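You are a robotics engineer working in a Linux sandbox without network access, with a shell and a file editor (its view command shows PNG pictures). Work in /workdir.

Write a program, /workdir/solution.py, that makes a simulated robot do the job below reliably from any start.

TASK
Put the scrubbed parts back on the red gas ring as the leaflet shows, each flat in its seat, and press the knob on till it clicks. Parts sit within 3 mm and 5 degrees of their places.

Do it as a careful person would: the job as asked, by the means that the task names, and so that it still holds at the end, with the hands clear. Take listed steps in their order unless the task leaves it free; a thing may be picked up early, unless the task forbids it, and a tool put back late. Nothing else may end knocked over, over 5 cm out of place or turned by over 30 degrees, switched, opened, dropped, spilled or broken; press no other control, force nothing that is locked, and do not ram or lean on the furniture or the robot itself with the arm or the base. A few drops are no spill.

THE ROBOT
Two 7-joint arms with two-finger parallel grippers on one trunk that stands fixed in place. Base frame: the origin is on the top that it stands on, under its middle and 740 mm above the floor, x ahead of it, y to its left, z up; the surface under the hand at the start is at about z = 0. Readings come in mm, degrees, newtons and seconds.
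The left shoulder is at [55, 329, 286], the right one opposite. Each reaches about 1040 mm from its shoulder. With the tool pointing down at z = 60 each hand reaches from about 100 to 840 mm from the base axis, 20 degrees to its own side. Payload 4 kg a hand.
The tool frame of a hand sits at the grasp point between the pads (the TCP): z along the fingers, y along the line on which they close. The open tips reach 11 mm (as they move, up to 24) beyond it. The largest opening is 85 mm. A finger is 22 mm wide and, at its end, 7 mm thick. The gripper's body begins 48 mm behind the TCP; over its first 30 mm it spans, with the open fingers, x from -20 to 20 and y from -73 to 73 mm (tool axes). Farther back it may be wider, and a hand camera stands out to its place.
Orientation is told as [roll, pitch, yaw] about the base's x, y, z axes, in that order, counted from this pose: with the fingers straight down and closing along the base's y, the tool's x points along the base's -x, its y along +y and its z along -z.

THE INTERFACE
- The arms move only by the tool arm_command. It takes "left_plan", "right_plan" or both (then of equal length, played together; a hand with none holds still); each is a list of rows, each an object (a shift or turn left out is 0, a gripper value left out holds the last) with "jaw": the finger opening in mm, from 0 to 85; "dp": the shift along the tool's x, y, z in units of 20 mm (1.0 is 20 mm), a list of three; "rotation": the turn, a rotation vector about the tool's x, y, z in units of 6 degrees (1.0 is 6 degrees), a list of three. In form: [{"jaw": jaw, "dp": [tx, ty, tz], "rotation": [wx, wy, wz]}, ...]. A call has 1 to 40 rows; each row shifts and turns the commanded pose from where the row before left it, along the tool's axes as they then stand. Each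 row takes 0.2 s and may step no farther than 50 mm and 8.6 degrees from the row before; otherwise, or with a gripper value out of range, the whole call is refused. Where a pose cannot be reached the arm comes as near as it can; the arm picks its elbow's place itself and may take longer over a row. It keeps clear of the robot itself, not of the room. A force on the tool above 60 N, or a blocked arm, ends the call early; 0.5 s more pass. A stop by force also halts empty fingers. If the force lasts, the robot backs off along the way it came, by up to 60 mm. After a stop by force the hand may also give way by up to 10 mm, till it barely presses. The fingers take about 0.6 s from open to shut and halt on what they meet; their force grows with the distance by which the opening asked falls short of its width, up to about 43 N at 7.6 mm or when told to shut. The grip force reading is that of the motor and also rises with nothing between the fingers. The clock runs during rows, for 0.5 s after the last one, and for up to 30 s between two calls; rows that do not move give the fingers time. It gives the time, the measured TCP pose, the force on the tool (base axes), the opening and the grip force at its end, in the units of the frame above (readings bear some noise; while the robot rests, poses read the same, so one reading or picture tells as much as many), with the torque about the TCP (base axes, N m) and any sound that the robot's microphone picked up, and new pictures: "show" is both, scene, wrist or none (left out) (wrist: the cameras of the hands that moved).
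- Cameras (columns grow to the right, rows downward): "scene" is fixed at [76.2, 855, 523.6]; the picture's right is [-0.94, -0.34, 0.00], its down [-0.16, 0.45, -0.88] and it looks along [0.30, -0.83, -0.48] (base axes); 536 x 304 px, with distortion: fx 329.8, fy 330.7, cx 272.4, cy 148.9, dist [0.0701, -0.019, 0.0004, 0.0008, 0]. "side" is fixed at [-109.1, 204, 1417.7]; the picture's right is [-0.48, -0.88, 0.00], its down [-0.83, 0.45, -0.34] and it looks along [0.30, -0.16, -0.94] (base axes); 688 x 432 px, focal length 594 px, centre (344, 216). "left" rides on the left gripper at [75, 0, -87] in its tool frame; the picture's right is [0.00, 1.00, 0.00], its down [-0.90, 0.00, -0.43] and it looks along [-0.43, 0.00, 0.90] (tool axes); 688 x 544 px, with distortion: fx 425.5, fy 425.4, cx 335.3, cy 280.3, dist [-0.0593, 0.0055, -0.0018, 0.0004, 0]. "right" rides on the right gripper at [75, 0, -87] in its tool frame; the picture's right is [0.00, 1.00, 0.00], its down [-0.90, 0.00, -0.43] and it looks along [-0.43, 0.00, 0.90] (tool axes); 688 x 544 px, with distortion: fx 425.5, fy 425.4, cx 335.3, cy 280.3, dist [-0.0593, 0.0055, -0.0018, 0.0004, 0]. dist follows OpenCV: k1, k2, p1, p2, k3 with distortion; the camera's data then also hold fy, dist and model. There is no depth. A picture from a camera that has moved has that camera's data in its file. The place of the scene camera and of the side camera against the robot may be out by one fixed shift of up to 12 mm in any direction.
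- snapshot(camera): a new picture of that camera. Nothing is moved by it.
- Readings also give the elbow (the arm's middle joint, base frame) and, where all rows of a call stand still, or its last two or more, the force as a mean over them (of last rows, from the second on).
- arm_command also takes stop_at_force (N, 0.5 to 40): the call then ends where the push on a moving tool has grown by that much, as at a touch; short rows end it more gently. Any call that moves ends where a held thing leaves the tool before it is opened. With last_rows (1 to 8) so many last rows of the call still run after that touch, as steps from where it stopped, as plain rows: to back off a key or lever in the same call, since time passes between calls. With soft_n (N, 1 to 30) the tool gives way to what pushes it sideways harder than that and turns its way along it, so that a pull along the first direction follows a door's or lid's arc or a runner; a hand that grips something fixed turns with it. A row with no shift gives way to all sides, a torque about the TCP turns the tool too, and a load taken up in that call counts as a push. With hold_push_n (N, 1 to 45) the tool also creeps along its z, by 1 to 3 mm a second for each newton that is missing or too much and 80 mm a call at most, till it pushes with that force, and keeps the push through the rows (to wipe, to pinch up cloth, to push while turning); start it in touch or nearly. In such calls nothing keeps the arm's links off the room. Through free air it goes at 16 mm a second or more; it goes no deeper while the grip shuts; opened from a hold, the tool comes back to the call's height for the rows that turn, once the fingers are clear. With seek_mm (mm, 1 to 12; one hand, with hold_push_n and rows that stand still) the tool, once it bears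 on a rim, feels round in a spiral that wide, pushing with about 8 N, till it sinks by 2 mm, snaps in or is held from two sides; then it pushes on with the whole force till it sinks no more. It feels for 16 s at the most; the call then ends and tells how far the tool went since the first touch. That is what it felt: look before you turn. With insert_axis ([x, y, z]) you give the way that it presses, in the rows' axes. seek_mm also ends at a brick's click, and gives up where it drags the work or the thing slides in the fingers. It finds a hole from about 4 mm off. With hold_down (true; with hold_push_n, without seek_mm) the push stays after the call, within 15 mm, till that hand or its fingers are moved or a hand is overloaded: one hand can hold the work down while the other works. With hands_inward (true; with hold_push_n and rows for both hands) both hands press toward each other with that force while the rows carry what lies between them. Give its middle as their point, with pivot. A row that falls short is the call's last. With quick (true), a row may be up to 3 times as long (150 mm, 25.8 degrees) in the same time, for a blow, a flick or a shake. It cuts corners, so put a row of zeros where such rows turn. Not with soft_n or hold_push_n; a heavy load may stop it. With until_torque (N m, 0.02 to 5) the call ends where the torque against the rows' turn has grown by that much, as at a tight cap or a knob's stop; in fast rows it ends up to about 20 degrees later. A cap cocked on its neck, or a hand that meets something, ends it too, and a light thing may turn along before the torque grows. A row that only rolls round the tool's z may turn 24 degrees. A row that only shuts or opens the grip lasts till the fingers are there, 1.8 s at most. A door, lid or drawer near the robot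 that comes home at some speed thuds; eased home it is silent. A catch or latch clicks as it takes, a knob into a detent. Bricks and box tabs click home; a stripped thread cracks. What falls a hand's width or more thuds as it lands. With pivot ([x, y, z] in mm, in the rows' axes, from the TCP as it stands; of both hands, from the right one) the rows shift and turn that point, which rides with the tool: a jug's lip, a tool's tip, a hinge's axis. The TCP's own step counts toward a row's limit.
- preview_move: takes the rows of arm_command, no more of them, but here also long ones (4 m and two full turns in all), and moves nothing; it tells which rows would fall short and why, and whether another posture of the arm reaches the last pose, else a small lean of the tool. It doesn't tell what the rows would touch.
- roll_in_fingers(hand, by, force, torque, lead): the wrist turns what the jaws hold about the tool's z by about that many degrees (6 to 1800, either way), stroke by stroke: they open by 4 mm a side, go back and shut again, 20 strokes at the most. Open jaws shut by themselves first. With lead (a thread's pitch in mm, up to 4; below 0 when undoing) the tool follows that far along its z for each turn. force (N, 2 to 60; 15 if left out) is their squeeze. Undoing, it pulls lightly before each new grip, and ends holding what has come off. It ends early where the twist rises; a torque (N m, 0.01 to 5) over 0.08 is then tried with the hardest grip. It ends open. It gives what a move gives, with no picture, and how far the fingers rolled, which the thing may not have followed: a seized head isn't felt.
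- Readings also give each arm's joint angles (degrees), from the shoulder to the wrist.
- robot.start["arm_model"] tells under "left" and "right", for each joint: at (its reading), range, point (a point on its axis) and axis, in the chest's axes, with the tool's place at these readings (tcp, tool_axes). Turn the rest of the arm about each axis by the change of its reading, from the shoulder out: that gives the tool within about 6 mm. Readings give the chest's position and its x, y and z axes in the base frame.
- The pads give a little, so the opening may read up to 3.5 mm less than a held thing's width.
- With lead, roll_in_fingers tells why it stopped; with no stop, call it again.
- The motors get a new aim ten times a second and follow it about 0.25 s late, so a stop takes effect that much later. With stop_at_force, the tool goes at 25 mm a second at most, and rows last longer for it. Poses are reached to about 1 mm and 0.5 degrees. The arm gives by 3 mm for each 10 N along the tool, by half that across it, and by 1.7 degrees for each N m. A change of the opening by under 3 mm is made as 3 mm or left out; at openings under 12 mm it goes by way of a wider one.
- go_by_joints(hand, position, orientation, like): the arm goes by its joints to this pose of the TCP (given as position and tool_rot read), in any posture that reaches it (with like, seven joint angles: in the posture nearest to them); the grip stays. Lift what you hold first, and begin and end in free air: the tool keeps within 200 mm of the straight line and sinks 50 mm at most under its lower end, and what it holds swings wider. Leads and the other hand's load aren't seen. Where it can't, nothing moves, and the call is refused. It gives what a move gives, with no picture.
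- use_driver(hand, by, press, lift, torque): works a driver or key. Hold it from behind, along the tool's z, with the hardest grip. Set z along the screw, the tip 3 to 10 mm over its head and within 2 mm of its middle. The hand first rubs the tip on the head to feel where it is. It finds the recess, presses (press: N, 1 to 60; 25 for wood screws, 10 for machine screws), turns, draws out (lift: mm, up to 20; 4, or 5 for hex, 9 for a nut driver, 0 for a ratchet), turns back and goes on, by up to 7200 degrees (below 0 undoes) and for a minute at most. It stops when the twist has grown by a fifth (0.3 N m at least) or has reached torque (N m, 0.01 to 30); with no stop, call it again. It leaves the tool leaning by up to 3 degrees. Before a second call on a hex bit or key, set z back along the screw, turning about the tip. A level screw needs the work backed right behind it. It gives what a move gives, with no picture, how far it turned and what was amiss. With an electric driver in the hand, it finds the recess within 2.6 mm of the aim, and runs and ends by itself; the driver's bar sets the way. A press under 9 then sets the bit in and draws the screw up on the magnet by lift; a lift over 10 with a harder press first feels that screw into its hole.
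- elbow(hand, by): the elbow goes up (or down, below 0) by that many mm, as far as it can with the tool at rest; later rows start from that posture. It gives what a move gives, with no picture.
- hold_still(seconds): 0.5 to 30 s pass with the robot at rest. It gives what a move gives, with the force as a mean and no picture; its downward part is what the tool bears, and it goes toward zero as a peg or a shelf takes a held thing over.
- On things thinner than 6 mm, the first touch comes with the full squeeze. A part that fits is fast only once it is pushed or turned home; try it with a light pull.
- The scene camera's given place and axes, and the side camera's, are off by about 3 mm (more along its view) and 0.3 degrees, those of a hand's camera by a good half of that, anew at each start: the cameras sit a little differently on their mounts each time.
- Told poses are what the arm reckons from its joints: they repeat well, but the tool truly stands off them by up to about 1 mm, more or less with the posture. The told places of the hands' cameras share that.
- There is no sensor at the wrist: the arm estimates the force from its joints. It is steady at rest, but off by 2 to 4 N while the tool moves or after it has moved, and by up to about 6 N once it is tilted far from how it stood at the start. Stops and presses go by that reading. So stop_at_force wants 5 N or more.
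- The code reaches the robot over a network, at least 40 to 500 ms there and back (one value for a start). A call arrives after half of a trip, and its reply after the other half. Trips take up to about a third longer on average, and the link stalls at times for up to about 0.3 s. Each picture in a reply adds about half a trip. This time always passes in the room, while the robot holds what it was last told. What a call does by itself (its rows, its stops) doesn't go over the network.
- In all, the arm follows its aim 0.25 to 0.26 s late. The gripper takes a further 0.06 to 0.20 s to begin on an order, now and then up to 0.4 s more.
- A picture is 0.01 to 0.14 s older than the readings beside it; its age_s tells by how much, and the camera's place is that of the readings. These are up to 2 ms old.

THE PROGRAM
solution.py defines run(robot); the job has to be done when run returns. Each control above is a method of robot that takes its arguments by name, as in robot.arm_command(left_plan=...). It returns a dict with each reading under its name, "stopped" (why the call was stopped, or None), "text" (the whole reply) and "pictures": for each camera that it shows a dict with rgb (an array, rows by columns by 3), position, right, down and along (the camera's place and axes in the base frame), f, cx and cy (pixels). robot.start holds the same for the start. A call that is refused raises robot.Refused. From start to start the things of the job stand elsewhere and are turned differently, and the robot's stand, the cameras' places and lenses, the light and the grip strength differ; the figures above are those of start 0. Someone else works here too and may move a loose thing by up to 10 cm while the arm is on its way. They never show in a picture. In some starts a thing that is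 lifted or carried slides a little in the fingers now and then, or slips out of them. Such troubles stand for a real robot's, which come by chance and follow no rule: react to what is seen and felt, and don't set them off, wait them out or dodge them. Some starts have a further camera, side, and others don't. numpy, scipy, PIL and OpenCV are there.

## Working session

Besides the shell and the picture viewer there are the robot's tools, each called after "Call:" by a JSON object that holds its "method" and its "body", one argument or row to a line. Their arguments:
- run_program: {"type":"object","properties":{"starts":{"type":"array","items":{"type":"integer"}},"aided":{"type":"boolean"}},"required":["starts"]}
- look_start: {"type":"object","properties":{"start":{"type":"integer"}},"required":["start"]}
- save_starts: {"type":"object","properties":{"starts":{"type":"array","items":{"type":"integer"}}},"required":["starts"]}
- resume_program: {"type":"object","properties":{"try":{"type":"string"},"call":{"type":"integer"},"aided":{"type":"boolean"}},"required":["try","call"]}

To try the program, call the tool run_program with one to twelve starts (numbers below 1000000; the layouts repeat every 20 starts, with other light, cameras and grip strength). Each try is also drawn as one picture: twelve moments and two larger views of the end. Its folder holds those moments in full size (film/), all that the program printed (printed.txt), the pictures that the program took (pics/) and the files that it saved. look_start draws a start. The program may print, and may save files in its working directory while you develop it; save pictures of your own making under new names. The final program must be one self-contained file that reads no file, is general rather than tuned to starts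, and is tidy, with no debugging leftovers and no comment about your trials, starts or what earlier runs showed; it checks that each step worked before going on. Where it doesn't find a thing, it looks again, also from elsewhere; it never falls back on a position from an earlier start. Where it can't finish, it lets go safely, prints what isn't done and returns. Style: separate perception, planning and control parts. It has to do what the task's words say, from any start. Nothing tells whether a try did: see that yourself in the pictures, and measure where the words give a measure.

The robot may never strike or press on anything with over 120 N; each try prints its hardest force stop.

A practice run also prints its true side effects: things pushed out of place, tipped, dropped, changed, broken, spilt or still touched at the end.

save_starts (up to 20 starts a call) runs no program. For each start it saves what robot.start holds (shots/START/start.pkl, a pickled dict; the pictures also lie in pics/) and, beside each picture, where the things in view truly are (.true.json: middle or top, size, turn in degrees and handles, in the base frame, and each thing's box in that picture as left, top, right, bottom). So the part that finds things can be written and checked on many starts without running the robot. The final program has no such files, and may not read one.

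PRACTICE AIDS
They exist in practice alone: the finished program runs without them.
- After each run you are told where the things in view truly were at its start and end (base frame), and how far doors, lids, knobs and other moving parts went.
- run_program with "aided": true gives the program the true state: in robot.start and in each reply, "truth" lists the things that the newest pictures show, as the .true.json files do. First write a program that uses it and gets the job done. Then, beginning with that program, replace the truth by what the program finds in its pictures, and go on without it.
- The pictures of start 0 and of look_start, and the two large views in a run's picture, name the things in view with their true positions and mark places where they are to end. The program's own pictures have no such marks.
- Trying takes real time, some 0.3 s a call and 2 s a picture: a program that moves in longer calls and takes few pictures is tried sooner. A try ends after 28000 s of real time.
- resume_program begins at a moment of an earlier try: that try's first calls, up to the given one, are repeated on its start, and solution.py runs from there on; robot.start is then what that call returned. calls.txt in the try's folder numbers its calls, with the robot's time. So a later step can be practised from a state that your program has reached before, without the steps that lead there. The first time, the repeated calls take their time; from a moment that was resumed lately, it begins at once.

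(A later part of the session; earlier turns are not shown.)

Call:
{"method": "run_program", "body": {
  "starts": [20,21,22,23,24,25,26,27],
  "aided": true
}}

```text
start 20: the program ran to its end; ended at 789 s after 275 calls; force stops 0; side effects: none; picture: runs/013_start20/film.png
truly, at the start (base frame, mm): gas ring middle [366.0, 14.0, 40.0], turned -85.0 degrees; drip dish middle [433.0, 295.0, 11.0], turned -85.0 degrees; burner base middle [258.0, 254.0, 22.0], turned -85.0 degrees; large crown middle [270.0, -284.0, 13.0], turned -76.0 degrees; cover ring middle [301.0, -405.0, 9.0], turned -76.0 degrees; small crown middle [469.0, 422.0, 17.0], turned -85.0 degrees; burner cap middle [405.0, 416.0, 9.0], turned -85.0 degrees; pan support middle [458.0, -304.0, 42.0], turned -76.0 degrees; pot trivet middle [263.0, 373.0, 12.0], turned -85.0 degrees; control knob middle [348.0, 411.0, 14.0], turned -85.0 degrees; burner tray middle [353.0, 323.0, 9.0], turned -85.0 degrees; gas ring leaflet middle [649.0, -14.0, 133.0], turned -90.0 degrees; trivet tray middle [388.0, -322.0, 7.0], turned -76.0 degrees
truly, at the end (base frame, mm): gas ring middle [366.0, 14.0, 40.0], turned -85.0 degrees; drip dish middle [380.0, 15.0, 69.0], turned -84.0 degrees; burner base middle [380.0, 14.0, 84.0], turned -85.0 degrees; large crown middle [379.0, 15.0, 94.0], turned -85.0 degrees; cover ring middle [380.0, 15.0, 104.0], turned -86.0 degrees; small crown middle [380.0, 15.0, 105.0], turned -85.0 degrees; burner cap middle [380.0, 16.0, 118.0], turned -26.0 degrees; pan support middle [380.0, 15.0, 100.0], turned -85.0 degrees; pot trivet middle [380.0, 15.0, 140.0], turned -85.0 degrees; control knob middle [250.0, 4.0, 72.0], turned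 -85.0 degrees; orange cloth middle [363.0, -570.0, 26.0], its own corners [[437.0, -607.0, 3.0], [354.0, -523.0, 3.0], [266.0, -515.0, 3.0], [362.0, -694.0, 3.0]], 28% lying open; burner tray middle [353.0, 325.0, 9.0], turned -85.0 degrees; trivet tray middle [388.0, -322.0, 7.0], turned -76.0 degrees; soap box middle [230.0, -740.0, 17.0], turned -86.0 degrees; steel wool box middle [140.0, -740.0, 20.0], turned -93.0 degrees
Setback: INJECTED drop of cover ring at 0.64 tilt 1
  found cover ring [ 355. -132.   43.] tilt 58; true ([355.0, -132.0, 44.0], 58)
Setback: INJECTED drop of burner cap at 0.70 tilt 15
  found burner cap [381. 162.   5.] tilt 178; true ([382.0, 163.0, 5.0], 180)
Setback: INJECTED drop of pot trivet at 0.69 tilt 23
  found pot trivet [361. 281.  11.] tilt 180; true ([361.0, 282.0, 12.0], 180)
All parts are seated and the knob has clicked on.

start 21: the program ran to its end; ended at 612 s after 238 calls; force stops 0; side effects: none; picture: runs/013_start21/film.png
truly, at the start (base frame, mm): gas ring middle [377.0, 15.0, 40.0], turned -92.0 degrees; drip dish middle [423.0, 292.0, 11.0], turned -88.0 degrees; burner base middle [246.0, 262.0, 22.0], turned -88.0 degrees; large crown middle [240.0, -281.0, 13.0], turned -81.0 degrees; cover ring middle [259.0, -405.0, 9.0], turned -81.0 degrees; small crown middle [467.0, 416.0, 17.0], turned -88.0 degrees; burner cap middle [402.0, 414.0, 9.0], turned -88.0 degrees; pan support middle [425.0, -318.0, 42.0], turned -81.0 degrees; pot trivet middle [257.0, 380.0, 12.0], turned -88.0 degrees; control knob middle [345.0, 413.0, 14.0], turned -88.0 degrees; burner tray middle [344.0, 325.0, 9.0], turned -88.0 degrees; gas ring leaflet middle [649.0, -14.0, 133.0], turned -90.0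 degrees
truly, at the end (base frame, mm): gas ring middle [377.0, 15.0, 40.0], turned -92.0 degrees; drip dish middle [391.0, 14.0, 69.0], turned -91.0 degrees; burner base middle [391.0, 13.0, 84.0], turned -91.0 degrees; large crown middle [392.0, 14.0, 94.0], turned -89.0 degrees; cover ring middle [392.0, 14.0, 104.0], turned -80.0 degrees; small crown middle [392.0, 14.0, 105.0], turned -92.0 degrees; burner cap middle [392.0, 14.0, 118.0], turned -61.0 degrees; pan support middle [392.0, 14.0, 100.0], turned -92.0 degrees; pot trivet middle [392.0, 14.0, 140.0], turned -91.0 degrees; control knob middle [261.0, 18.0, 72.0], turned -91.0 degrees; orange cloth middle [363.0, -570.0, 26.0], its own corners [[437.0, -607.0, 3.0], [354.0, -523.0, 3.0], [266.0, -515.0, 3.0], [362.0, -694.0, 3.0]], 28% lying open; trivet tray middle [353.0, -330.0, 7.0], turned -81.0 degrees; burner tray middle [344.0, 325.0, 9.0], turned -88.0 degrees; soap box middle [230.0, -740.0, 17.0], turned -86.0 degrees; steel wool box middle [140.0, -740.0, 20.0], turned -93.0 degrees
Setback: INJECTED drop of cover ring at 0.84 tilt 8
  found cover ring [ 388. -181.   17.] tilt 15; true ([389.0, -181.0, 17.0], 15)
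Setback: INJECTED drop of burner cap at 0.66 tilt 16
  found burner cap [397. 161.   5.] tilt 177; true ([398.0, 160.0, 5.0], 180)
Setback: INJECTED drop of pan support at 0.05 tilt 10
  found pan support [ 412. -281.   42.] tilt 0; true ([413.0, -282.0, 42.0], 0)
All parts are seated and the knob has clicked on.

start 22: the program ran to its end; ended at 1299 s after 544 calls; force stops 1, the hardest at 69 N; side effects: none; picture: runs/013_start22/film.png
truly, at the start (base frame, mm): gas ring middle [384.0, 108.0, 40.0], turned -89.0 degrees; drip dish middle [419.0, 378.0, 11.0], turned -94.0 degrees; burner base middle [240.0, 364.0, 22.0], turned -94.0 degrees; large crown middle [236.0, -186.0, 13.0], turned -76.0 degrees; cover ring middle [267.0, -307.0, 9.0], turned -76.0 degrees; small crown middle [474.0, 498.0, 17.0], turned -94.0 degrees; burner cap middle [409.0, 502.0, 9.0], turned -94.0 degrees; pan support middle [423.0, -205.0, 42.0], turned -76.0 degrees; pot trivet middle [262.0, 481.0, 12.0], turned -94.0 degrees; control knob middle [352.0, 505.0, 14.0], turned -94.0 degrees; burner tray middle [343.0, 418.0, 9.0], turned -94.0 degrees; gas ring leaflet middle [649.0, 86.0, 133.0], turned -90.0 degrees; trivet tray middle [354.0, -223.0, 7.0], turned -76.0 degrees
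truly, at the end (base frame, mm): gas ring middle [384.0, 108.0, 40.0], turned -89.0 degrees; drip dish middle [397.0, 109.0, 69.0], turned -109.0 degrees; burner base middle [398.0, 109.0, 84.0], turned 146.0 degrees; large crown middle [399.0, 109.0, 94.0], turned -88.0 degrees; cover ring middle [398.0, 109.0, 104.0], turned 35.0 degrees; small crown middle [394.0, 368.0, 17.0], turned -139.0 degrees; burner cap middle [439.0, -107.0, 9.0], turned 73.0 degrees; pan support middle [390.0, -233.0, 42.0], turned -88.0 degrees; pot trivet middle [262.0, 481.0, 12.0], turned -94.0 degrees; control knob middle [352.0, 505.0, 14.0], turned -94.0 degrees; orange cloth middle [363.0, -470.0, 26.0], its own corners [[437.0, -507.0, 3.0], [354.0, -423.0, 3.0], [266.0, -415.0, 3.0], [362.0, -594.0, 3.0]], 28% lying open; burner tray middle [343.0, 418.0, 9.0], turned -94.0 degrees; soap box middle [230.0, -640.0, 17.0], turned -86.0 degrees; steel wool box middle [140.0, -640.0, 20.0], turned -93.0 degrees; trivet tray middle [354.0, -222.0, 7.0], turned -76.0 degrees; polish tin middle [50.0, -650.0, 16.0], turned -90.0 degrees
truly, parts that move: brown carton left top flap turns from 90 (shut) to 0 (open) degrees: 0 at the start, 0 to 0 on the way, 0 at the end
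Setback: INJECTED drop of drip dish at 0.06 tilt 19
  found drip dish [395. 401.  11.] tilt 0; true ([394.0, 401.0, 11.0], 0)
Setback: stopped in row 5 (left hand): the held thing left the tool; the commanded pose is now the measured one
  found drip dish [388. 404.  11.] tilt 0; true ([387.0, 404.0, 11.0], 0)
Setback: INJECTED drop of burner base at 0.32 tilt 7
  found burner base [311. 265.  21.] tilt 18; true ([310.0, 265.0, 21.0], 17)
Setback: INJECTED drop of cover ring at 0.50 tilt 12
  found cover ring [337. -92.  18.] tilt 12; true ([336.0, -92.0, 19.0], 12)
Setback: stopped in row 23 (right hand): the force on the tool passed its limit at 69 N (the readings are from after the stop); the commanded pose is now the measured one
  found pan support [ 392. -274.   87.] tilt 93; true ([392.0, -273.0, 88.0], 93)
Setback: stopped in row 8 (right hand): the held thing left the tool; the commanded pose is now the measured one
  found cover ring [ 282. -156.    9.] tilt 1; true ([281.0, -156.0, 9.0], 0)
Setback: stopped in row 8 (right hand): the held thing left the tool; the commanded pose is now the measured one
  found burner cap [ 367. -148.    8.] tilt 1; true ([366.0, -148.0, 9.0], 0)
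Setback: the right arm fell short
  found pan support [ 393. -236.   41.] tilt 0; true ([392.0, -236.0, 42.0], 0)
  found burner base [ 522. -255.   22.] tilt 0; true ([521.0, -255.0, 22.0], 0)
  found drip dish [386.  88.  84.] tilt 8; true ([385.0, 88.0, 84.0], 8)
Setback: stopped in row 10 (left hand): the held thing left the tool; the commanded pose is now the measured one
  found small crown [394. 369.  16.] tilt 0; true ([394.0, 368.0, 17.0], 0)
Stopped: there were too many setbacks
Not done: small crown, burner cap, pan support, pot trivet, control knob

start 23: the program ran to its end; ended at 522 s after 211 calls; force stops 0; side effects: none; picture: runs/013_start23/film.png
truly, at the start (base frame, mm): gas ring middle [345.0, 21.0, 40.0], turned -91.0 degrees; drip dish middle [430.0, 280.0, 11.0], turned -88.0 degrees; burner base middle [252.0, 250.0, 22.0], turned -88.0 degrees; large crown middle [247.0, -261.0, 13.0], turned -79.0 degrees; cover ring middle [272.0, -383.0, 9.0], turned -79.0 degrees; small crown middle [473.0, 404.0, 17.0], turned -88.0 degrees; burner cap middle [408.0, 403.0, 9.0], turned -88.0 degrees; pan support middle [434.0, -290.0, 42.0], turned -79.0 degrees; pot trivet middle [264.0, 368.0, 12.0], turned -88.0 degrees; control knob middle [351.0, 401.0, 14.0], turned -88.0 degrees; gas ring leaflet middle [649.0, -14.0, 133.0], turned -90.0 degrees; burner tray middle [351.0, 313.0, 9.0], turned -88.0 degrees; trivet tray middle [363.0, -304.0, 7.0], turned -79.0 degrees
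truly, at the end (base frame, mm): gas ring middle [345.0, 21.0, 40.0], turned -91.0 degrees; drip dish middle [359.0, 20.0, 69.0], turned -90.0 degrees; burner base middle [359.0, 20.0, 84.0], turned -90.0 degrees; large crown middle [359.0, 21.0, 94.0], turned -89.0 degrees; cover ring middle [360.0, 21.0, 104.0], turned -104.0 degrees; small crown middle [359.0, 20.0, 105.0], turned -92.0 degrees; burner cap middle [359.0, 21.0, 118.0], turned -90.0 degrees; pan support middle [359.0, 21.0, 100.0], turned -91.0 degrees; pot trivet middle [359.0, 20.0, 140.0], turned -91.0 degrees; control knob middle [229.0, 23.0, 72.0], turned -91.0 degrees; orange cloth middle [363.0, -570.0, 26.0], its own corners [[437.0, -607.0, 3.0], [354.0, -523.0, 3.0], [266.0, -515.0, 3.0], [362.0, -694.0, 3.0]], 28% lying open; burner tray middle [351.0, 313.0, 9.0], turned -88.0 degrees; trivet tray middle [363.0, -304.0, 7.0], turned -79.0 degrees; soap box middle [230.0, -740.0, 17.0], turned -86.0 degrees; steel wool box middle [140.0, -740.0, 20.0], turned -93.0 degrees; polish tin middle [50.0, -750.0, 16.0], turned -90.0 degrees
Setback: INJECTED drop of cover ring at 0.93 tilt 17
  found cover ring [337.  -8.  97.] tilt 38; true ([337.0, -9.0, 98.0], 38)
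Setback: INJECTED drop of burner cap at 0.05 tilt 6
  found burner cap [403. 386.   9.] tilt 2; true ([403.0, 387.0, 9.0], 0)
Setback: INJECTED drop of pan support at 0.05 tilt 17
  found pan support [ 458. -284.   47.] tilt 3; true ([458.0, -284.0, 47.0], 4)
All parts are seated and the knob has clicked on.

start 24: the program ran to its end; ended at 543 s after 238 calls; force stops 0; side effects: none; picture: runs/013_start24/film.png
truly, at the start (base frame, mm): gas ring middle [362.0, 25.0, 40.0], turned -92.0 degrees; drip dish middle [448.0, 275.0, 11.0], turned -90.0 degrees; burner base middle [270.0, 250.0, 22.0], turned -90.0 degrees; large crown middle [245.0, -229.0, 13.0], turned -88.0 degrees; cover ring middle [250.0, -353.0, 9.0], turned -88.0 degrees; small crown middle [495.0, 398.0, 17.0], turned -90.0 degrees; burner cap middle [430.0, 398.0, 9.0], turned -90.0 degrees; pan support middle [424.0, -287.0, 42.0], turned -88.0 degrees; pot trivet middle [285.0, 368.0, 12.0], turned -90.0 degrees; control knob middle [373.0, 398.0, 14.0], turned -90.0 degrees; gas ring leaflet middle [649.0, -14.0, 133.0], turned -90.0 degrees; burner tray middle [370.0, 310.0, 9.0], turned -90.0 degrees; trivet tray middle [352.0, -290.0, 7.0], turned -88.0 degrees
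truly, at the end (base frame, mm): gas ring middle [362.0, 25.0, 40.0], turned -92.0 degrees; drip dish middle [377.0, 25.0, 69.0], turned -92.0 degrees; burner base middle [376.0, 24.0, 84.0], turned -92.0 degrees; large crown middle [376.0, 24.0, 94.0], turned -92.0 degrees; cover ring middle [378.0, 24.0, 104.0], turned -92.0 degrees; small crown middle [376.0, 25.0, 105.0], turned -102.0 degrees; burner cap middle [376.0, 25.0, 118.0], turned -92.0 degrees; pan support middle [376.0, 25.0, 100.0], turned -92.0 degrees; pot trivet middle [376.0, 25.0, 140.0], turned -92.0 degrees; control knob middle [246.0, 29.0, 72.0], turned -2.0 degrees; orange cloth middle [363.0, -570.0, 26.0], its own corners [[437.0, -607.0, 3.0], [354.0, -523.0, 3.0], [266.0, -515.0, 3.0], [362.0, -694.0, 3.0]], 28% lying open; burner tray middle [372.0, 308.0, 9.0], turned -91.0 degrees; trivet tray middle [352.0, -290.0, 7.0], turned -88.0 degrees; soap box middle [230.0, -740.0, 17.0], turned -86.0 degrees; steel wool box middle [140.0, -740.0, 20.0], turned -93.0 degrees
Setback: INJECTED drop of small crown at 0.49 tilt 13
  found small crown [445. 221.  17.] tilt 1; true ([444.0, 221.0, 17.0], 0)
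Setback: INJECTED drop of pot trivet at 0.16 tilt 19
  found pot trivet [347. 321.  12.] tilt 0; true ([346.0, 320.0, 12.0], 0)
Setback: INJECTED drop of control knob at 0.05 tilt 19
  found control knob [379. 369.  14.] tilt 1; true ([378.0, 369.0, 14.0], 0)
Setback: the knob didn't click
All parts are seated and the knob has clicked on.

start 25: the program ran to its end; ended at 597 s after 249 calls; force stops 0; side effects: none; picture: runs/013_start25/film.png
truly, at the start (base frame, mm): gas ring middle [372.0, 12.0, 40.0], turned -91.0 degrees; drip dish middle [438.0, 297.0, 11.0], turned -86.0 degrees; burner base middle [262.0, 259.0, 22.0], turned -86.0 degrees; large crown middle [242.0, -255.0, 13.0], turned -82.0 degrees; cover ring middle [259.0, -379.0, 9.0], turned -82.0 degrees; small crown middle [476.0, 423.0, 17.0], turned -86.0 degrees; burner cap middle [412.0, 418.0, 9.0], turned -86.0 degrees; pan support middle [426.0, -297.0, 42.0], turned -82.0 degrees; pot trivet middle [269.0, 378.0, 12.0], turned -86.0 degrees; control knob middle [355.0, 414.0, 14.0], turned -86.0 degrees; gas ring leaflet middle [649.0, -14.0, 133.0], turned -90.0 degrees; burner tray middle [358.0, 326.0, 9.0], turned -86.0 degrees; trivet tray middle [355.0, -306.0, 7.0], turned -82.0 degrees
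truly, at the end (base frame, mm): gas ring middle [372.0, 12.0, 40.0], turned -91.0 degrees; drip dish middle [386.0, 10.0, 69.0], turned -92.0 degrees; burner base middle [386.0, 11.0, 84.0], turned -91.0 degrees; large crown middle [385.0, 12.0, 94.0], turned -81.0 degrees; cover ring middle [386.0, 13.0, 104.0], turned -103.0 degrees; small crown middle [386.0, 10.0, 105.0], turned -91.0 degrees; burner cap middle [385.0, 10.0, 118.0], turned -92.0 degrees; pan support middle [385.0, 11.0, 100.0], turned -91.0 degrees; pot trivet middle [385.0, 11.0, 140.0], turned -91.0 degrees; control knob middle [256.0, 14.0, 72.0], turned -91.0 degrees; orange cloth middle [363.0, -570.0, 26.0], its own corners [[437.0, -607.0, 3.0], [354.0, -523.0, 3.0], [266.0, -515.0, 3.0], [362.0, -694.0, 3.0]], 28% lying open; burner tray middle [358.0, 326.0, 9.0], turned -86.0 degrees; trivet tray middle [355.0, -306.0, 7.0], turned -82.0 degrees; soap box middle [230.0, -740.0, 17.0], turned -86.0 degrees; steel wool box middle [140.0, -740.0, 20.0], turned -93.0 degrees
Setback: INJECTED drop of large crown at 0.18 tilt 19
  found large crown [ 282. -210.   19.] tilt 8; true ([282.0, -210.0, 19.0], 8)
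Setback: stopped in row 10 (right hand): the held thing left the tool; the commanded pose is now the measured one
  found large crown [ 316. -132.   45.] tilt 63; true ([317.0, -133.0, 46.0], 63)
Setback: INJECTED drop of cover ring at 0.46 tilt 9
  found cover ring [ 319. -182.   25.] tilt 26; true ([319.0, -183.0, 26.0], 26)
Setback: INJECTED drop of pan support at 0.90 tilt 5
  found pan support [391. -25. 108.] tilt 6; true ([391.0, -25.0, 109.0], 6)
All parts are seated and the knob has clicked on.

start 26: the program ran to its end; ended at 542 s after 223 calls; force stops 0; side effects: none; picture: runs/013_start26/film.png
truly, at the start (base frame, mm): gas ring middle [360.0, 9.0, 40.0], turned -88.0 degrees; drip dish middle [422.0, 283.0, 11.0], turned -91.0 degrees; burner base middle [243.0, 262.0, 22.0], turned -91.0 degrees; large crown middle [265.0, -290.0, 13.0], turned -81.0 degrees; cover ring middle [285.0, -413.0, 9.0], turned -81.0 degrees; small crown middle [471.0, 405.0, 17.0], turned -91.0 degrees; burner cap middle [406.0, 407.0, 9.0], turned -91.0 degrees; pan support middle [450.0, -325.0, 42.0], turned -81.0 degrees; pot trivet middle [261.0, 380.0, 12.0], turned -91.0 degrees; control knob middle [349.0, 408.0, 14.0], turned -91.0 degrees; burner tray middle [344.0, 320.0, 9.0], turned -91.0 degrees; gas ring leaflet middle [649.0, -14.0, 133.0], turned -90.0 degrees; trivet tray middle [379.0, -337.0, 7.0], turned -81.0 degrees
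truly, at the end (base frame, mm): gas ring middle [360.0, 9.0, 40.0], turned -88.0 degrees; drip dish middle [374.0, 10.0, 69.0], turned -89.0 degrees; burner base middle [374.0, 9.0, 84.0], turned -89.0 degrees; large crown middle [374.0, 9.0, 94.0], turned -87.0 degrees; cover ring middle [374.0, 10.0, 104.0], turned -86.0 degrees; small crown middle [374.0, 9.0, 105.0], turned -88.0 degrees; burner cap middle [374.0, 10.0, 118.0], turned -68.0 degrees; pan support middle [374.0, 10.0, 100.0], turned -88.0 degrees; pot trivet middle [374.0, 10.0, 140.0], turned -88.0 degrees; control knob middle [244.0, 5.0, 72.0], turned -86.0 degrees; orange cloth middle [363.0, -570.0, 26.0], its own corners [[437.0, -607.0, 3.0], [354.0, -523.0, 3.0], [266.0, -515.0, 3.0], [362.0, -694.0, 3.0]], 28% lying open; trivet tray middle [379.0, -337.0, 7.0], turned -81.0 degrees; burner tray middle [345.0, 320.0, 9.0], turned -91.0 degrees; soap box middle [230.0, -740.0, 17.0], turned -86.0 degrees; steel wool box middle [140.0, -740.0, 20.0], turned -93.0 degrees
Setback: INJECTED drop of cover ring at 0.99 tilt 17
  found cover ring [375.  11. 104.] tilt 1; true ([374.0, 10.0, 104.0], 0)
Setback: INJECTED drop of burner cap at 0.29 tilt 18
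  found burner cap [390. 293.   9.] tilt 2; true ([390.0, 293.0, 9.0], 0)
Setback: stopped in row 6 (left hand): the held thing left the tool; the commanded pose is now the measured one
  found burner cap [389. 296.   9.] tilt 1; true ([388.0, 295.0, 9.0], 0)
Setback: INJECTED drop of control knob at 0.18 tilt 3
  found control knob [332. 337.  14.] tilt 1; true ([332.0, 336.0, 14.0], 0)
All parts are seated and the knob has clicked on.

start 27: the program ran to its end; ended at 533 s after 236 calls; force stops 0; side effects: none; picture: runs/013_start27/film.png
truly, at the start (base frame, mm): gas ring middle [373.0, 116.0, 40.0], turned -93.0 degrees; drip dish middle [430.0, 372.0, 11.0], turned -90.0 degrees; burner base middle [252.0, 345.0, 22.0], turned -90.0 degrees; large crown middle [256.0, -180.0, 13.0], turned -76.0 degrees; cover ring middle [287.0, -301.0, 9.0], turned -76.0 degrees; small crown middle [476.0, 495.0, 17.0], turned -90.0 degrees; burner cap middle [411.0, 495.0, 9.0], turned -90.0 degrees; pan support middle [443.0, -199.0, 42.0], turned -76.0 degrees; pot trivet middle [266.0, 464.0, 12.0], turned -90.0 degrees; control knob middle [354.0, 494.0, 14.0], turned -90.0 degrees; gas ring leaflet middle [649.0, 86.0, 133.0], turned -90.0 degrees; burner tray middle [352.0, 406.0, 9.0], turned -90.0 degrees; trivet tray middle [374.0, -217.0, 7.0], turned -76.0 degrees
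truly, at the end (base frame, mm): gas ring middle [373.0, 116.0, 40.0], turned -93.0 degrees; drip dish middle [387.0, 116.0, 69.0], turned -92.0 degrees; burner base middle [387.0, 116.0, 84.0], turned -96.0 degrees; large crown middle [387.0, 116.0, 94.0], turned -96.0 degrees; cover ring middle [388.0, 116.0, 104.0], turned -91.0 degrees; small crown middle [387.0, 116.0, 105.0], turned -92.0 degrees; burner cap middle [387.0, 116.0, 118.0], turned 72.0 degrees; pan support middle [388.0, 116.0, 100.0], turned -93.0 degrees; pot trivet middle [388.0, 116.0, 140.0], turned -93.0 degrees; control knob middle [257.0, 122.0, 72.0], turned -96.0 degrees; orange cloth middle [363.0, -470.0, 26.0], its own corners [[437.0, -507.0, 3.0], [354.0, -423.0, 3.0], [266.0, -415.0, 3.0], [362.0, -594.0, 3.0]], 28% lying open; burner tray middle [352.0, 406.0, 9.0], turned -90.0 degrees; soap box middle [230.0, -640.0, 17.0], turned -86.0 degrees; steel wool box middle [140.0, -640.0, 20.0], turned -93.0 degrees; trivet tray middle [374.0, -217.0, 7.0], turned -76.0 degrees; polish tin middle [50.0, -650.0, 16.0], turned -90.0 degrees
Setback: INJECTED drop of burner base at 0.87 tilt 12
  found burner base [344. 147.  83.] tilt 4; true ([345.0, 147.0, 83.0], 4)
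Setback: INJECTED drop of large crown at 0.05 tilt 16
  found large crown [ 281. -180.   13.] tilt 1; true ([281.0, -179.0, 13.0], 0)
Setback: INJECTED drop of burner cap at 0.63 tilt 20
  found burner cap [366. 324.   9.] tilt 180; true ([367.0, 324.0, 9.0], 180)
All parts are seated and the knob has clicked on.
```

```bash
cd /workdir/runs/013_start22; grep -n -E "^==|PLAN|PRINT|FOUND" log.txt | cut -c1-200 | sed -n 1,220p
```

```text
1:== prepare
22:== survey right
54:== survey left
79:== install drip dish
80:PLAN drip dish left part [419.68 377.98   4.18] yaw -3.54 tilt 0.11 tool yaw 56 slant 0 lean 0 open 19.5 True 0.6s
90:PRINT Setback: INJECTED drop of drip dish at 0.06 tilt 19
91:== set_down
93:== search drip dish
110:FOUND drip dish [395. 401.  11.] tilt 0; true ([394.0, 401.0, 11.0], 0)
111:== inspect
122:== install drip dish
123:PLAN drip dish left part [394.63 401.42   3.79] yaw -3.54 tilt 0.30 tool yaw 76 slant 0 lean 0 open 19.5 True 1.0s
133:PRINT Setback: stopped in row 5 (left hand): the held thing left the tool; the commanded pose is now the measured one
134:== set_down
136:== search drip dish
154:FOUND drip dish [388. 404.  11.] tilt 0; true ([387.0, 404.0, 11.0], 0)
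155:== inspect
166:== install drip dish
167:PLAN drip dish left part [387.7  404.38   3.77] yaw -3.54 tilt 0.26 tool yaw 81 slant 0 lean 0 open 19.5 True 1.2s
180:== lower drip dish
191:== release drip dish
199:== install burner base
200:PLAN burner base left part [240.26 364.01   3.98] yaw -3.54 tilt 0.19 tool yaw 51 slant 15 lean 15 open 41.0 True 0.1s
213:PRINT Setback: INJECTED drop of burner base at 0.32 tilt 7
214:== set_down
216:== search burner base
232:FOUND burner base [311. 265.  21.] tilt 18; true ([310.0, 265.0, 21.0], 17)
233:== inspect
248:== install burner base
249:PLAN burner base left part [310.53 270.72   3.78] yaw -3.54 tilt 18.09 tool yaw 91 slant 8 lean 10 open 41.0 True 3.0s
262:== lower burner base
273:== release burner base
281:== install large crown
282:PLAN large crown right part [ 236.41 -185.48    3.62] yaw 14.38 tilt 0.15 tool yaw -11 slant 0 lean 0 open 27.0 True 1.8s
296:== lower large crown
307:== release large crown
315:== install cover ring
316:PLAN cover ring right part [ 267.55 -306.4     3.83] yaw 14.38 tilt 0.13 tool yaw -101 slant 3 lean 3 open 29.5 True 0.3s
329:PRINT Setback: INJECTED drop of cover ring at 0.50 tilt 12
330:== set_down
332:== search cover ring
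346:FOUND cover ring [337. -92.  18.] tilt 12; true ([336.0, -92.0, 19.0], 12)
347:== inspect
367:== install cover ring
368:PLAN cover ring right part [336.64 -91.1   13.54] yaw 14.38 tilt 12.35 tool yaw -46 slant 12 lean 0 open 29.5 True 1.5s
381:== lower cover ring
392:== release cover ring
400:== install small crown
401:PLAN small crown left part [474.02 498.05   3.92] yaw -3.54 tilt 0.20 tool yaw 61 slant 0 lean 0 open 45.0 True 0.0s
415:== lower small crown
426:== release small crown
434:== install burner cap
435:PLAN burner cap left part [409.05 502.14   3.57] yaw -3.54 tilt 0.36 tool yaw 116 slant 0 lean 0 open 50.0 True 0.1s
448:== lower burner cap
459:== release burner cap
467:== install pan support
468:PLAN pan support right part [ 424.02 -204.35    4.01] yaw 14.41 tilt 0.09 tool yaw -76 slant 0 lean 0 open 18.5 True 0.0s
479:PRINT Setback: stopped in row 23 (right hand): the force on the tool passed its limit at 69 N (the readings are from after the stop); the commanded pose is now the measured one
480:== set_down
489:== release pan support
495:== search pan support
510:FOUND pan support [ 392. -274.   87.] tilt 93; true ([392.0, -273.0, 88.0], 93)
511:== inspect
540:== put_aside burner cap
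541:PLAN burner cap right part [399.52 107.57 113.  ] yaw 1.24 tilt 0.00 tool yaw 1 slant 0 lean 0 open 50.0 False 0.1s
550:== set_down
559:== release burner cap
565:== inspect
593:== put_aside small crown
594:PLAN small crown left part [398.93 107.9   92.  ] yaw 1.73 tilt 0.00 tool yaw 107 slant 15 lean 15 open 40.0 False 0.5s
604:== set_down
613:== release small crown
619:== inspect
646:== put_aside cover ring
647:PLAN cover ring right part [397.68 110.79  98.98] yaw 1.08 tilt 0.07 tool yaw 16 slant 0 lean 0 open 29.5 False 0.2s
657:== set_down
666:== release cover ring
672:== inspect
692:== install cover ring
693:PLAN cover ring right part [ 263.1  -183.57    3.34] yaw -44.89 tilt 0.36 tool yaw 5 slant 0 lean 0 open 29.5 True 0.4s
703:PRINT Setback: stopped in row 8 (right hand): the held thing left the tool; the commanded pose is now the measured one
704:== set_down
706:== search cover ring
722:FOUND cover ring [ 282. -156.    9.] tilt 1; true ([281.0, -156.0, 9.0], 0)
723:== inspect
743:== install cover ring
744:PLAN cover ring right part [ 282.05 -155.68    3.57] yaw 14.38 tilt 0.56 tool yaw -41 slant 1 lean 0 open 29.5 True 0.5s
757:== lower cover ring
768:== release cover ring
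776:== install small crown
777:PLAN small crown right part [ 458.98 -103.15    4.49] yaw 0.13 tilt 1.63 tool yaw -95 slant 2 lean 0 open 45.0 True 0.1s
790:== lower small crown
801:== release small crown
809:== install burner cap
810:PLAN burner cap right part [ 398.3  -148.06    3.28] yaw -90.20 tilt 0.38 tool yaw -90 slant 0 lean 0 open 50.0 True 0.1s
820:PRINT Setback: stopped in row 8 (right hand): the held thing left the tool; the commanded pose is now the measured one
821:== set_down
823:== search burner cap
838:FOUND burner cap [ 367. -148.    8.] tilt 1; true ([366.0, -148.0, 9.0], 0)
839:== inspect
864:== install burner cap
865:PLAN burner cap right part [ 367.02 -147.83    3.26] yaw 14.38 tilt 1.20 tool yaw -81 slant 1 lean 0 open 50.0 True 0.2s
878:== lower burner cap
889:== release burner cap
897:== install pan support
898:PLAN pan support NONE True
899:== put_aside pan support
900:PLAN pan support right part [ 392.31 -311.38   89.06] yaw 0.02 tilt 92.63 tool yaw -90 slant 48 lean 45 open 18.5 False 0.0s
909:== set_down
918:== release pan support
924:== inspect
950:== install pan support
951:PLAN pan support right part [ 393.59 -211.65    3.98] yaw -0.21 tilt 0.23 tool yaw -90 slant 0 lean 0 open 18.5 True 0.0s
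964:== lower pan support
975:PRINT Setback: the right arm fell short
976:== set_down
986:== release pan support
992:== search pan support
1007:FOUND pan support [ 393. -236.   41.] tilt 0; true ([392.0, -236.0, 42.0], 0)
1008:== inspect
1038:== put_aside burner cap
1039:PLAN burner cap right part [397.19 105.26 115.05] yaw 1.37 tilt 4.75 tool yaw 1 slant 5 lean 0 open 50.0 False 0.1s
1048:== set_down
1057:== release burner cap
1063:== inspect
1087:== put_aside small crown
1088:PLAN small crown left part [397.58 105.7   94.06] yaw 1.30 tilt 4.31 tool yaw 106 slant 4 lean 0 open 40.0 False 0.3s
1098:== set_down
1107:== release small crown
1113:== inspect
1130:== put_aside cover ring
1131:PLAN cover ring right part [397.44 103.93 100.49] yaw 1.27 tilt 4.22 tool yaw -14 slant 4 lean 0 open 29.5 False 0.3s
1141:== set_down
1150:== release cover ring
1156:== inspect
1169:== put_aside large crown
1170:PLAN large crown right part [396.79 105.43  87.74] yaw 1.33 tilt 5.24 tool yaw -28 slant 14 lean 10 open 27.0 False 1.1s
1179:== set_down
1188:== release large crown
1194:== inspect
1206:== put_aside burner base
1207:PLAN burner base right part [398.27 108.46  68.08] yaw 1.13 tilt 4.66 tool yaw 1 slant 5 lean 0 open 41.0 False 0.1s
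1216:== set_down
1225:== release burner base
1231:== search burner base
1259:FOUND burner base [ 522. -255.   22.] tilt 0; true ([521.0, -255.0, 22.0], 0)
1260:== inspect
1271:== search drip dish
1289:FOUND drip dish [386.  88.  84.] tilt 8; true ([385.0, 88.0, 84.0], 8)
1290:== install drip dish
1291:PLAN drip dish right part [386.49  89.23  77.44] yaw 14.38 tilt 7.88 tool yaw -76 slant 8 lean 0 open 19.5 True 0.5s
1304:== lower drip dish
1315:== release drip dish
1323:== install burner base
1324:PLAN burner base right part [ 521.92 -255.14    3.56] yaw 14.38 tilt 0.10 tool yaw -81 slant 0 lean 0 open 41.0 True 0.1s
1337:== lower burner base
1348:== release burner base
1356:== install large crown
1357:PLAN large crown left part [330.77 358.76   3.82] yaw 0.20 tilt 0.16 tool yaw 25 slant 0 lean 0 open 27.0 True 2.4s
1372:== lower large crown
1383:== release large crown
1391:== install cover ring
1392:PLAN cover ring right part [ 242.84 -187.63    3.33] yaw 179.90 tilt 0.37 tool yaw -20 slant 0 lean 0 open 29.5 True 0.2s
1406:== lower cover ring
1417:== release cover ring
1425:== install small crown
1426:PLAN small crown left part [395.38 424.42   4.22] yaw -44.91 tilt 0.65 tool yaw 60 slant 1 lean 0 open 45.0 True 0.0s
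1437:PRINT Setback: stopped in row 10 (left hand): the held thing left the tool; the commanded pose is now the measured one
1438:== set_down
1440:== search small crown
1455:FOUND small crown [394. 369.  16.] tilt 0; true ([394.0, 368.0, 17.0], 0)
1456:== inspect
1477:PRINT Stopped: there were too many setbacks
1478:PRINT Not done: small crown, burner cap, pan support, pot trivet, control knob
```

View /workdir/runs/013_start22/film.png

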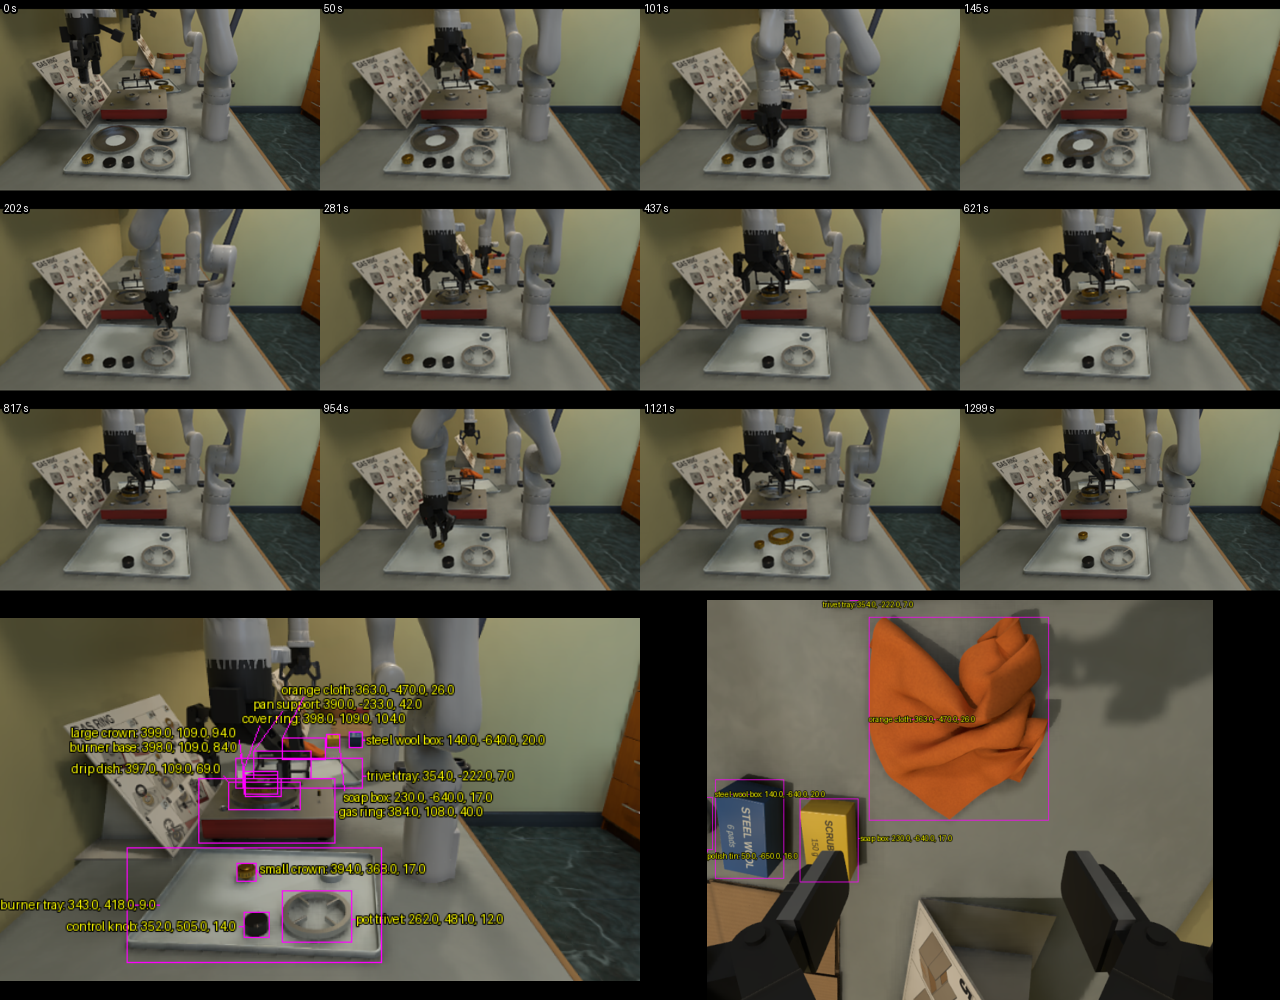

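```bash
cd /workdir/runs/013_start22; sed -n 467,494p log.txt | cut -c1-280; echo ...; sed -n 511,540p log.txt | cut -c1-200 | grep -v '\[[lr] t'; echo ...; sed -n 950,991p log.txt | cut -c1-280
```

```text
== install pan support
PLAN pan support right part [ 424.02 -204.35    4.01] yaw 14.41 tilt 0.09 tool yaw -76 slant 0 lean 0 open 18.5 True 0.0s
  [l t=423.2 [349.8, 500.7, 238.8] [-0.2, 0.1, 80.0] err [-0.2, 0.7, -1.2, -0.1, -0.2, 0.0] F [-2.1, 2.0, 0.4] jaw 85.1 J [-45, 9, -16, 110, 3, 61, 128]   ]
  [r t=426.1 [436.3, -249.2, 130.0] [0.0, -0.1, -75.6] err [0.7, 0.8, 0.0, -0.2, 0.0, -0.0] F [-0.4, 0.0, -1.1] jaw 18.8 J [14, 24, 2, 113, -1, 43, 94]   ]
  [view 84 right t=426.1 cpu=43] TRUE pan support [423.0, -205.0, 42.0] tilt 0
    fit pan support 0.87 0.79 158 [ 424.35 -204.63    3.93] yaw 14.39 tilt 0.13 [ 0.33 -0.28 -0.07 -0.01 -0.07 -0.02]
  [r t=427.3 [435.6, -250.6, 115.0] [0.0, -0.1, -75.6] err [-0.2, -0.3, -0.9, -0.2, 0.1, 0.0] F [-1.2, 0.3, 0.4] jaw 18.8 J [13, 26, 2, 114, -1, 40, 94]   ]
  [view 85 right t=427.3 cpu=43] TRUE pan support [423.0, -205.0, 42.0] tilt 0
    fit pan support 0.86 0.78 147 [ 424.04 -204.39    3.81] yaw 14.42 tilt 0.10 [-0.31  0.24 -0.13 -0.02  0.02  0.03]
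  [r t=429.9 [435.5, -250.2, 84.7] [0.1, 0.4, -75.6] err [-0.1, -0.2, 0.6, 0.4, 0.1, -0.0] F [-0.8, -0.3, 0.5] jaw 18.8 J [12, 29, 1, 116, -2, 34, 94]   ]
  [r t=431.4 [435.4, -250.2, 84.7] [0.1, 0.4, -75.6] err [-0.1, 0.0, 0.0, 0.0, 0.0, 0.0] F [-0.9, 0.1, 0.6] jaw 8.0 J [12, 29, 1, 116, -2, 34, 95]   ]
  [r t=436.6 [401.1, 68.3, 225.0] [1.0, 1.5, -88.6] err [1.9, 7.5, 47.7, 1.5, -1.0, 0.1] F [-3.1, 1.2, -2.1] jaw 7.2 J [47, 32, -4, 79, 2, 68, 41] stopped in row 23 (right hand): the force on the tool passed its limit at 69 N (the readings are from after the stop); the commanded 
PRINT Setback: stopped in row 23 (right hand): the force on the tool passed its limit at 69 N (the readings are from after the stop); the commanded pose is now the measured one
== set_down
  [r t=437.7 [401.6, 67.3, 225.2] [1.0, 1.7, -88.6] err [0.5, -1.0, 0.2, 0.2, 0.0, 0.0] F [-2.5, 1.8, -2.3] jaw 7.2 J [47, 32, -4, 79, 2, 68, 41]   ]
  [r t=442.7 [394.1, -259.8, 128.0] [0.0, -0.9, -90.1] err [1.2, -0.7, 4.1, -0.9, 0.0, -0.1] F [-1.6, 1.6, 2.9] jaw 7.2 J [16, 20, 4, 121, -1, 39, 79]   ]
  [view 86 right t=442.7 cpu=43] TRUE pan support [394.0, -277.0, 91.0] tilt 85
    held pan support 0.24 [ 391.42 -207.02   56.82] yaw -1.79 tilt 8.27 [-2.76  7.05  9.83  8.65  2.85 -1.71]
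  [r t=445.2 [391.8, -259.1, 122.6] [0.1, 0.1, -90.0] err [-1.1, 0.0, -1.3, 0.1, -0.1, -0.0] F [-2.3, 1.3, -0.1] jaw 7.2 J [15, 20, 4, 122, -2, 38, 81]   ]
  [view 87 right t=445.2 cpu=44] TRUE pan support [392.0, -279.0, 88.0] tilt 90
    held pan support 0.2 [ 394.58 -203.78   49.96] yaw 0.38 tilt 1.37 [ 2.64  8.18  7.55  0.52 -1.12  0.38]
  [r t=447.3 [392.4, -259.1, 123.0] [0.1, 0.1, -90.1] err [0.6, 0.0, 123.0, -0.0, 0.0, -0.1] F [-2.0, 0.5, -3.1] jaw 7.2 J [15, 20, 4, 122, -2, 38, 80] stopped in row 2 (right hand): the force on the tool changed by as much as was asked; the commanded pose now lies on the row's l
== release pan support
  [r t=448.8 [392.4, -259.2, 121.9] [0.1, 0.6, -90.1] err [0.0, -0.1, -1.1, 0.5, -0.0, 0.0] F [-1.0, 0.7, -0.3] jaw 10.8 J [14, 20, 3, 122, -3, 38, 81]   ]
  [r t=450.6 [392.9, -259.1, 149.9] [0.1, 0.6, -90.1] err [0.5, 0.1, 0.3, 0.0, 0.0, 0.0] F [-0.8, 0.6, -1.6] jaw 11.2 J [14, 17, 3, 120, -2, 43, 81]   ]
  [r t=452.1 [391.5, -259.7, 179.5] [-0.1, 0.6, -89.9] err [-0.9, -0.5, -0.1, 0.0, 0.2, 0.2] F [0.3, 0.8, 0.0] jaw 85.1 J [14, 14, 3, 117, -2, 49, 81]   ]
  [view 88 right t=452.1 cpu=45] TRUE pan support [392.0, -274.0, 88.0] tilt 92
    fit pan support 0.17 0.19 -59 [ 391.75 -212.45   42.01] yaw -1.38 tilt 1.17 [-0.87 -0.48 -0.8   1.01  0.48 -1.27]
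...
== inspect
  [view 92 right t=499.2 cpu=276] TRUE pan support [392.0, -273.0, 88.0] tilt 93
  [view 93 right t=502.6 cpu=276] TRUE pan support [392.0, -273.0, 88.0] tilt 93
  [view 94 right t=505.8 cpu=276] TRUE pan support [392.0, -273.0, 88.0] tilt 93
    ring 0.72 [ 0.47  0.58 -0.23  0.05 -0.14 -0.06]
    misfit burner cap [1.34 0.   0.  ] [ 1.21 -0.58  0.  ]
    fit burner cap 0.68 0.63 83 [399.72 108.06 113.06] yaw 1.19 tilt 0.86 [ 0.36  0.85  0.06 -0.41 -0.75  0.  ]
    ring 0.72 [ 0.47  0.58 -0.23  0.05 -0.14 -0.06]
    misfit burner cap [1.39 0.55 0.  ] [ 1.37 -0.23  0.29]
    misfit small crown [0.47 0.   0.  ] [ 0.47 -0.03  0.  ]
    misfit cover ring [0.69 0.   0.  ] [-0.52  0.45  0.  ]
    fit cover ring 0.67 0.65 205 [398.36 111.09  98.54] yaw 1.08 tilt 0.61 [ 0.74  2.88 -0.46  0.52  0.33  0.  ]
    ring 0.72 [ 0.47  0.58 -0.23  0.05 -0.14 -0.06]
    misfit cover ring [2.82 0.79 0.  ] [ 0.04  2.82 -0.23]
    misfit large crown [0.46 0.   0.  ] [0.13 0.44 0.  ]
    fit large crown 0.68 0.45 28 [398.33 110.07  84.36] yaw 0.99 tilt 1.42 [ 0.07  1.85 -0.64  1.36 -0.41  0.02]
    ring 0.72 [ 0.47  0.58 -0.23  0.05 -0.14 -0.06]
    misfit large crown [1.79 1.51 0.  ] [-0.04  1.79 -0.4 ]
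    misfit burner base [0.27 0.   0.  ] [ 0.21 -0.17  0.  ]
    misfit drip dish [0.61 0.   0.  ] [ 0.34 -0.51  0.  ]
    fit drip dish 0.73 0.7 256 [398.85 107.8   61.68] yaw 0.67 tilt 0.05 [ 0.36  0.53 -0.32 -0.03 -0.04  0.  ]
    ring 0.72 [ 0.47  0.58 -0.23  0.05 -0.14 -0.06]
    misfit drip dish [0.63 0.27 0.  ] [ 0.37 -0.51 -0.09]
== put_aside burner cap
...
== install pan support
PLAN pan support right part [ 393.59 -211.65    3.98] yaw -0.21 tilt 0.23 tool yaw -90 slant 0 lean 0 open 18.5 True 0.0s
  [r t=816.9 [393.5, -259.3, 129.7] [0.0, 0.3, -90.3] err [0.2, -0.2, -0.3, 0.1, 0.1, -0.1] F [0.2, 0.8, -0.2] jaw 18.8 J [23, 20, 14, 121, -8, 40, 87]   ]
  [view 161 right t=816.9 cpu=299] TRUE pan support [393.0, -212.0, 42.0] tilt 0
    fit pan support 0.88 0.79 159 [ 393.34 -211.3     3.36] yaw -0.21 tilt 0.04 [-0.26  0.35 -0.62 -0.19  0.08 -0.  ]
  [r t=818.1 [393.4, -257.6, 115.1] [0.1, -0.2, -90.2] err [0.2, 0.8, -0.2, -0.2, -0.1, 0.0] F [-0.1, 1.2, 0.9] jaw 18.8 J [23, 22, 14, 122, -8, 37, 86]   ]
  [view 162 right t=818.1 cpu=299] TRUE pan support [393.0, -212.0, 42.0] tilt 0
    fit pan support 0.86 0.78 150 [ 393.79 -211.79    3.75] yaw -0.27 tilt 0.08 [ 0.45 -0.49  0.39  0.02 -0.08 -0.05]
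  [r t=820.8 [393.5, -258.9, 83.9] [0.1, 0.4, -90.3] err [0.0, -0.0, -0.1, 0.4, -0.0, -0.0] F [-0.3, 1.8, 0.4] jaw 18.8 J [21, 26, 12, 124, -11, 31, 89]   ]
  [r t=822.2 [393.2, -258.9, 83.9] [0.1, 0.3, -90.2] err [-0.3, 0.0, 0.0, -0.1, 0.0, 0.1] F [-0.6, 1.3, 0.8] jaw 7.6 J [21, 26, 12, 124, -11, 31, 89]   ]
  [r t=827.4 [400.2, 60.6, 177.9] [-0.1, 0.6, -88.6] err [1.0, -0.2, 0.6, 0.6, 0.1, 0.1] F [0.8, -0.4, -1.2] jaw 8.0 J [53, 34, 8, 84, -5, 62, 47]   ]
  [view 163 right t=827.4 cpu=299] TRUE pan support [399.0, 97.0, 123.0] tilt 18
    held pan support 0.5 [400.02  97.12  83.57] yaw 1.35 tilt 17.80 [  1.12 -11.3  -14.55 -18.38  -0.92  -0.04]
    ring 0.75 [ 0.61  0.51 -0.05  0.1  -0.1  -0.11]
== lower pan support
  [r t=830.2 [398.5, 44.2, 149.2] [-0.3, 18.4, -88.7] err [-1.2, -0.2, 0.7, -0.1, -0.1, 0.1] F [-0.9, 0.7, -1.3] jaw 8.0 J [36, 30, -4, 102, -21, 39, 67]   ]
  [view 164 right t=830.2 cpu=300] TRUE pan support [397.0, 94.0, 106.0] tilt 4
    held pan support 0.55 [397.47 100.48  66.93] yaw 1.36 tilt 4.04 [ 0.04 -7.32 -3.61 -3.94 -0.74  0.1 ]
    ring 0.69 [ 0.28  0.45 -0.19  0.05 -0.12 -0.07]
  [r t=832.6 [399.0, 42.0, 145.8] [-0.9, 20.6, -89.1] err [-1.3, -4.3, 7.4, -1.8, -0.2, -0.1] F [-1.5, 1.2, -2.4] jaw 8.0 J [33, 30, -6, 104, -24, 37, 71] stopped in row 3 (right hand): the force on the tool changed by as much as was asked; the commanded pose now lies on the row'
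  [r t=833.4 [399.0, 42.1, 145.8] [-0.9, 20.6, -89.0] err [0.0, 0.1, 0.0, 0.0, -0.0, 0.1] F [-1.4, 1.4, -2.4] jaw 8.0 J [33, 30, -6, 104, -24, 37, 71]   ]
  [view 165 right t=833.4 cpu=301] TRUE pan support [397.0, 93.0, 104.0] tilt 2
    held pan support 0.83 [397.94  91.27  65.39] yaw 1.27 tilt 2.33 [  0.72 -10.21  -0.36  -0.58   0.39  -0.01]
    ring 0.76 [ 0.34  0.51 -0.38  0.02 -0.12 -0.04]
  [r t=835.8 [398.2, 48.3, 152.6] [-0.7, 23.1, -89.0] err [-0.9, -7.5, 4.6, 0.2, 0.1, -0.1] F [-7.3, -16.8, 9.8] jaw 8.0 J [31, 29, -8, 105, -26, 36, 74]   ]
PRINT Setback: the right arm fell short
== set_down
  [r t=837.0 [398.2, 48.2, 152.5] [-0.7, 23.1, -89.0] err [0.0, -0.1, -0.1, 0.0, 0.0, 0.0] F [-7.3, -16.9, 9.8] jaw 8.0 J [31, 29, -8, 105, -26, 36, 74]   ]
  [r t=840.4 [350.1, -372.7, 236.8] [-0.7, 23.1, -89.1] err [0.1, 7.3, -3.2, -0.0, 0.0, -0.1] F [-0.3, 1.3, -4.9] jaw 8.0 J [-18, 11, 14, 114, -23, 71, 133]   ]
  [r t=845.2 [393.0, -265.9, 121.3] [-0.8, 22.7, -90.5] err [0.3, -1.4, -0.7, -0.2, 0.0, -0.3] F [0.0, 0.7, -1.8] jaw 8.0 J [-19, 25, -12, 123, -28, 40, 120]   ]
  [view 166 right t=845.2 cpu=303] TRUE pan support [393.0, -226.0, 68.0] tilt 20
    held pan support 0.31 [ 393.54 -215.88   23.7 ] yaw -0.07 tilt 20.53 [  0.13  -2.07 -19.05 -20.31   0.09   0.2 ]
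  [r t=848.7 [392.1, -293.0, 117.9] [-1.1, 43.0, -90.4] err [-0.3, 0.2, 0.4, -0.2, 0.1, 0.2] F [0.7, -0.6, -2.2] jaw 8.0 J [-38, 37, -14, 119, -38, 53, 146]   ]
  [view 167 right t=848.7 cpu=304] TRUE pan support [391.0, -249.0, 70.0] tilt 22
    held pan support 0.2 [ 391.16 -209.8    35.27] yaw 0.92 tilt 0.45 [-1.04  2.42 -8.44  0.19  0.31  0.7 ]
  [r t=852.5 [392.7, -292.7, 79.2] [-1.2, 42.9, -90.4] err [0.6, 0.3, 79.2, -0.1, 0.1, 0.1] F [-0.4, -0.6, -3.4] jaw 8.0 J [-38, 42, -15, 119, -39, 48, 149] stopped in row 11 (right hand): the force on the tool changed by as much as was asked; the commanded pose now lies on the r
== release pan support
  [r t=853.7 [392.8, -292.7, 79.3] [-1.2, 42.9, -90.4] err [0.1, 0.0, 0.1, 0.0, 0.0, 0.0] F [-0.5, -0.5, -0.3] jaw 11.6 J [-38, 42, -15, 119, -39, 48, 149]   ]
  [r t=855.6 [392.4, -292.8, 106.4] [-1.1, 42.9, -90.4] err [-0.4, -0.1, -0.6, -0.0, -0.1, -0.1] F [0.2, -0.4, -0.8] jaw 11.6 J [-38, 38, -15, 119, -38, 51, 146]   ]
  [r t=856.6 [392.7, -293.4, 137.3] [-1.1, 43.3, -90.4] err [-0.1, -0.7, 0.3, 0.4, -0.1, -0.1] F [-1.0, -0.6, -1.4] jaw 85.1 J [-38, 34, -15, 118, -37, 56, 143]   ]
  [view 168 right t=856.6 cpu=304] TRUE pan support [392.0, -236.0, 42.0] tilt 0
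    fit pan support 0.34 0.32 -4 [ 392.48 -215.12    3.91] yaw 0.58 tilt 0.13 [-0.13 -3.07 -0.97  0.46 -0.21  0.29]
```

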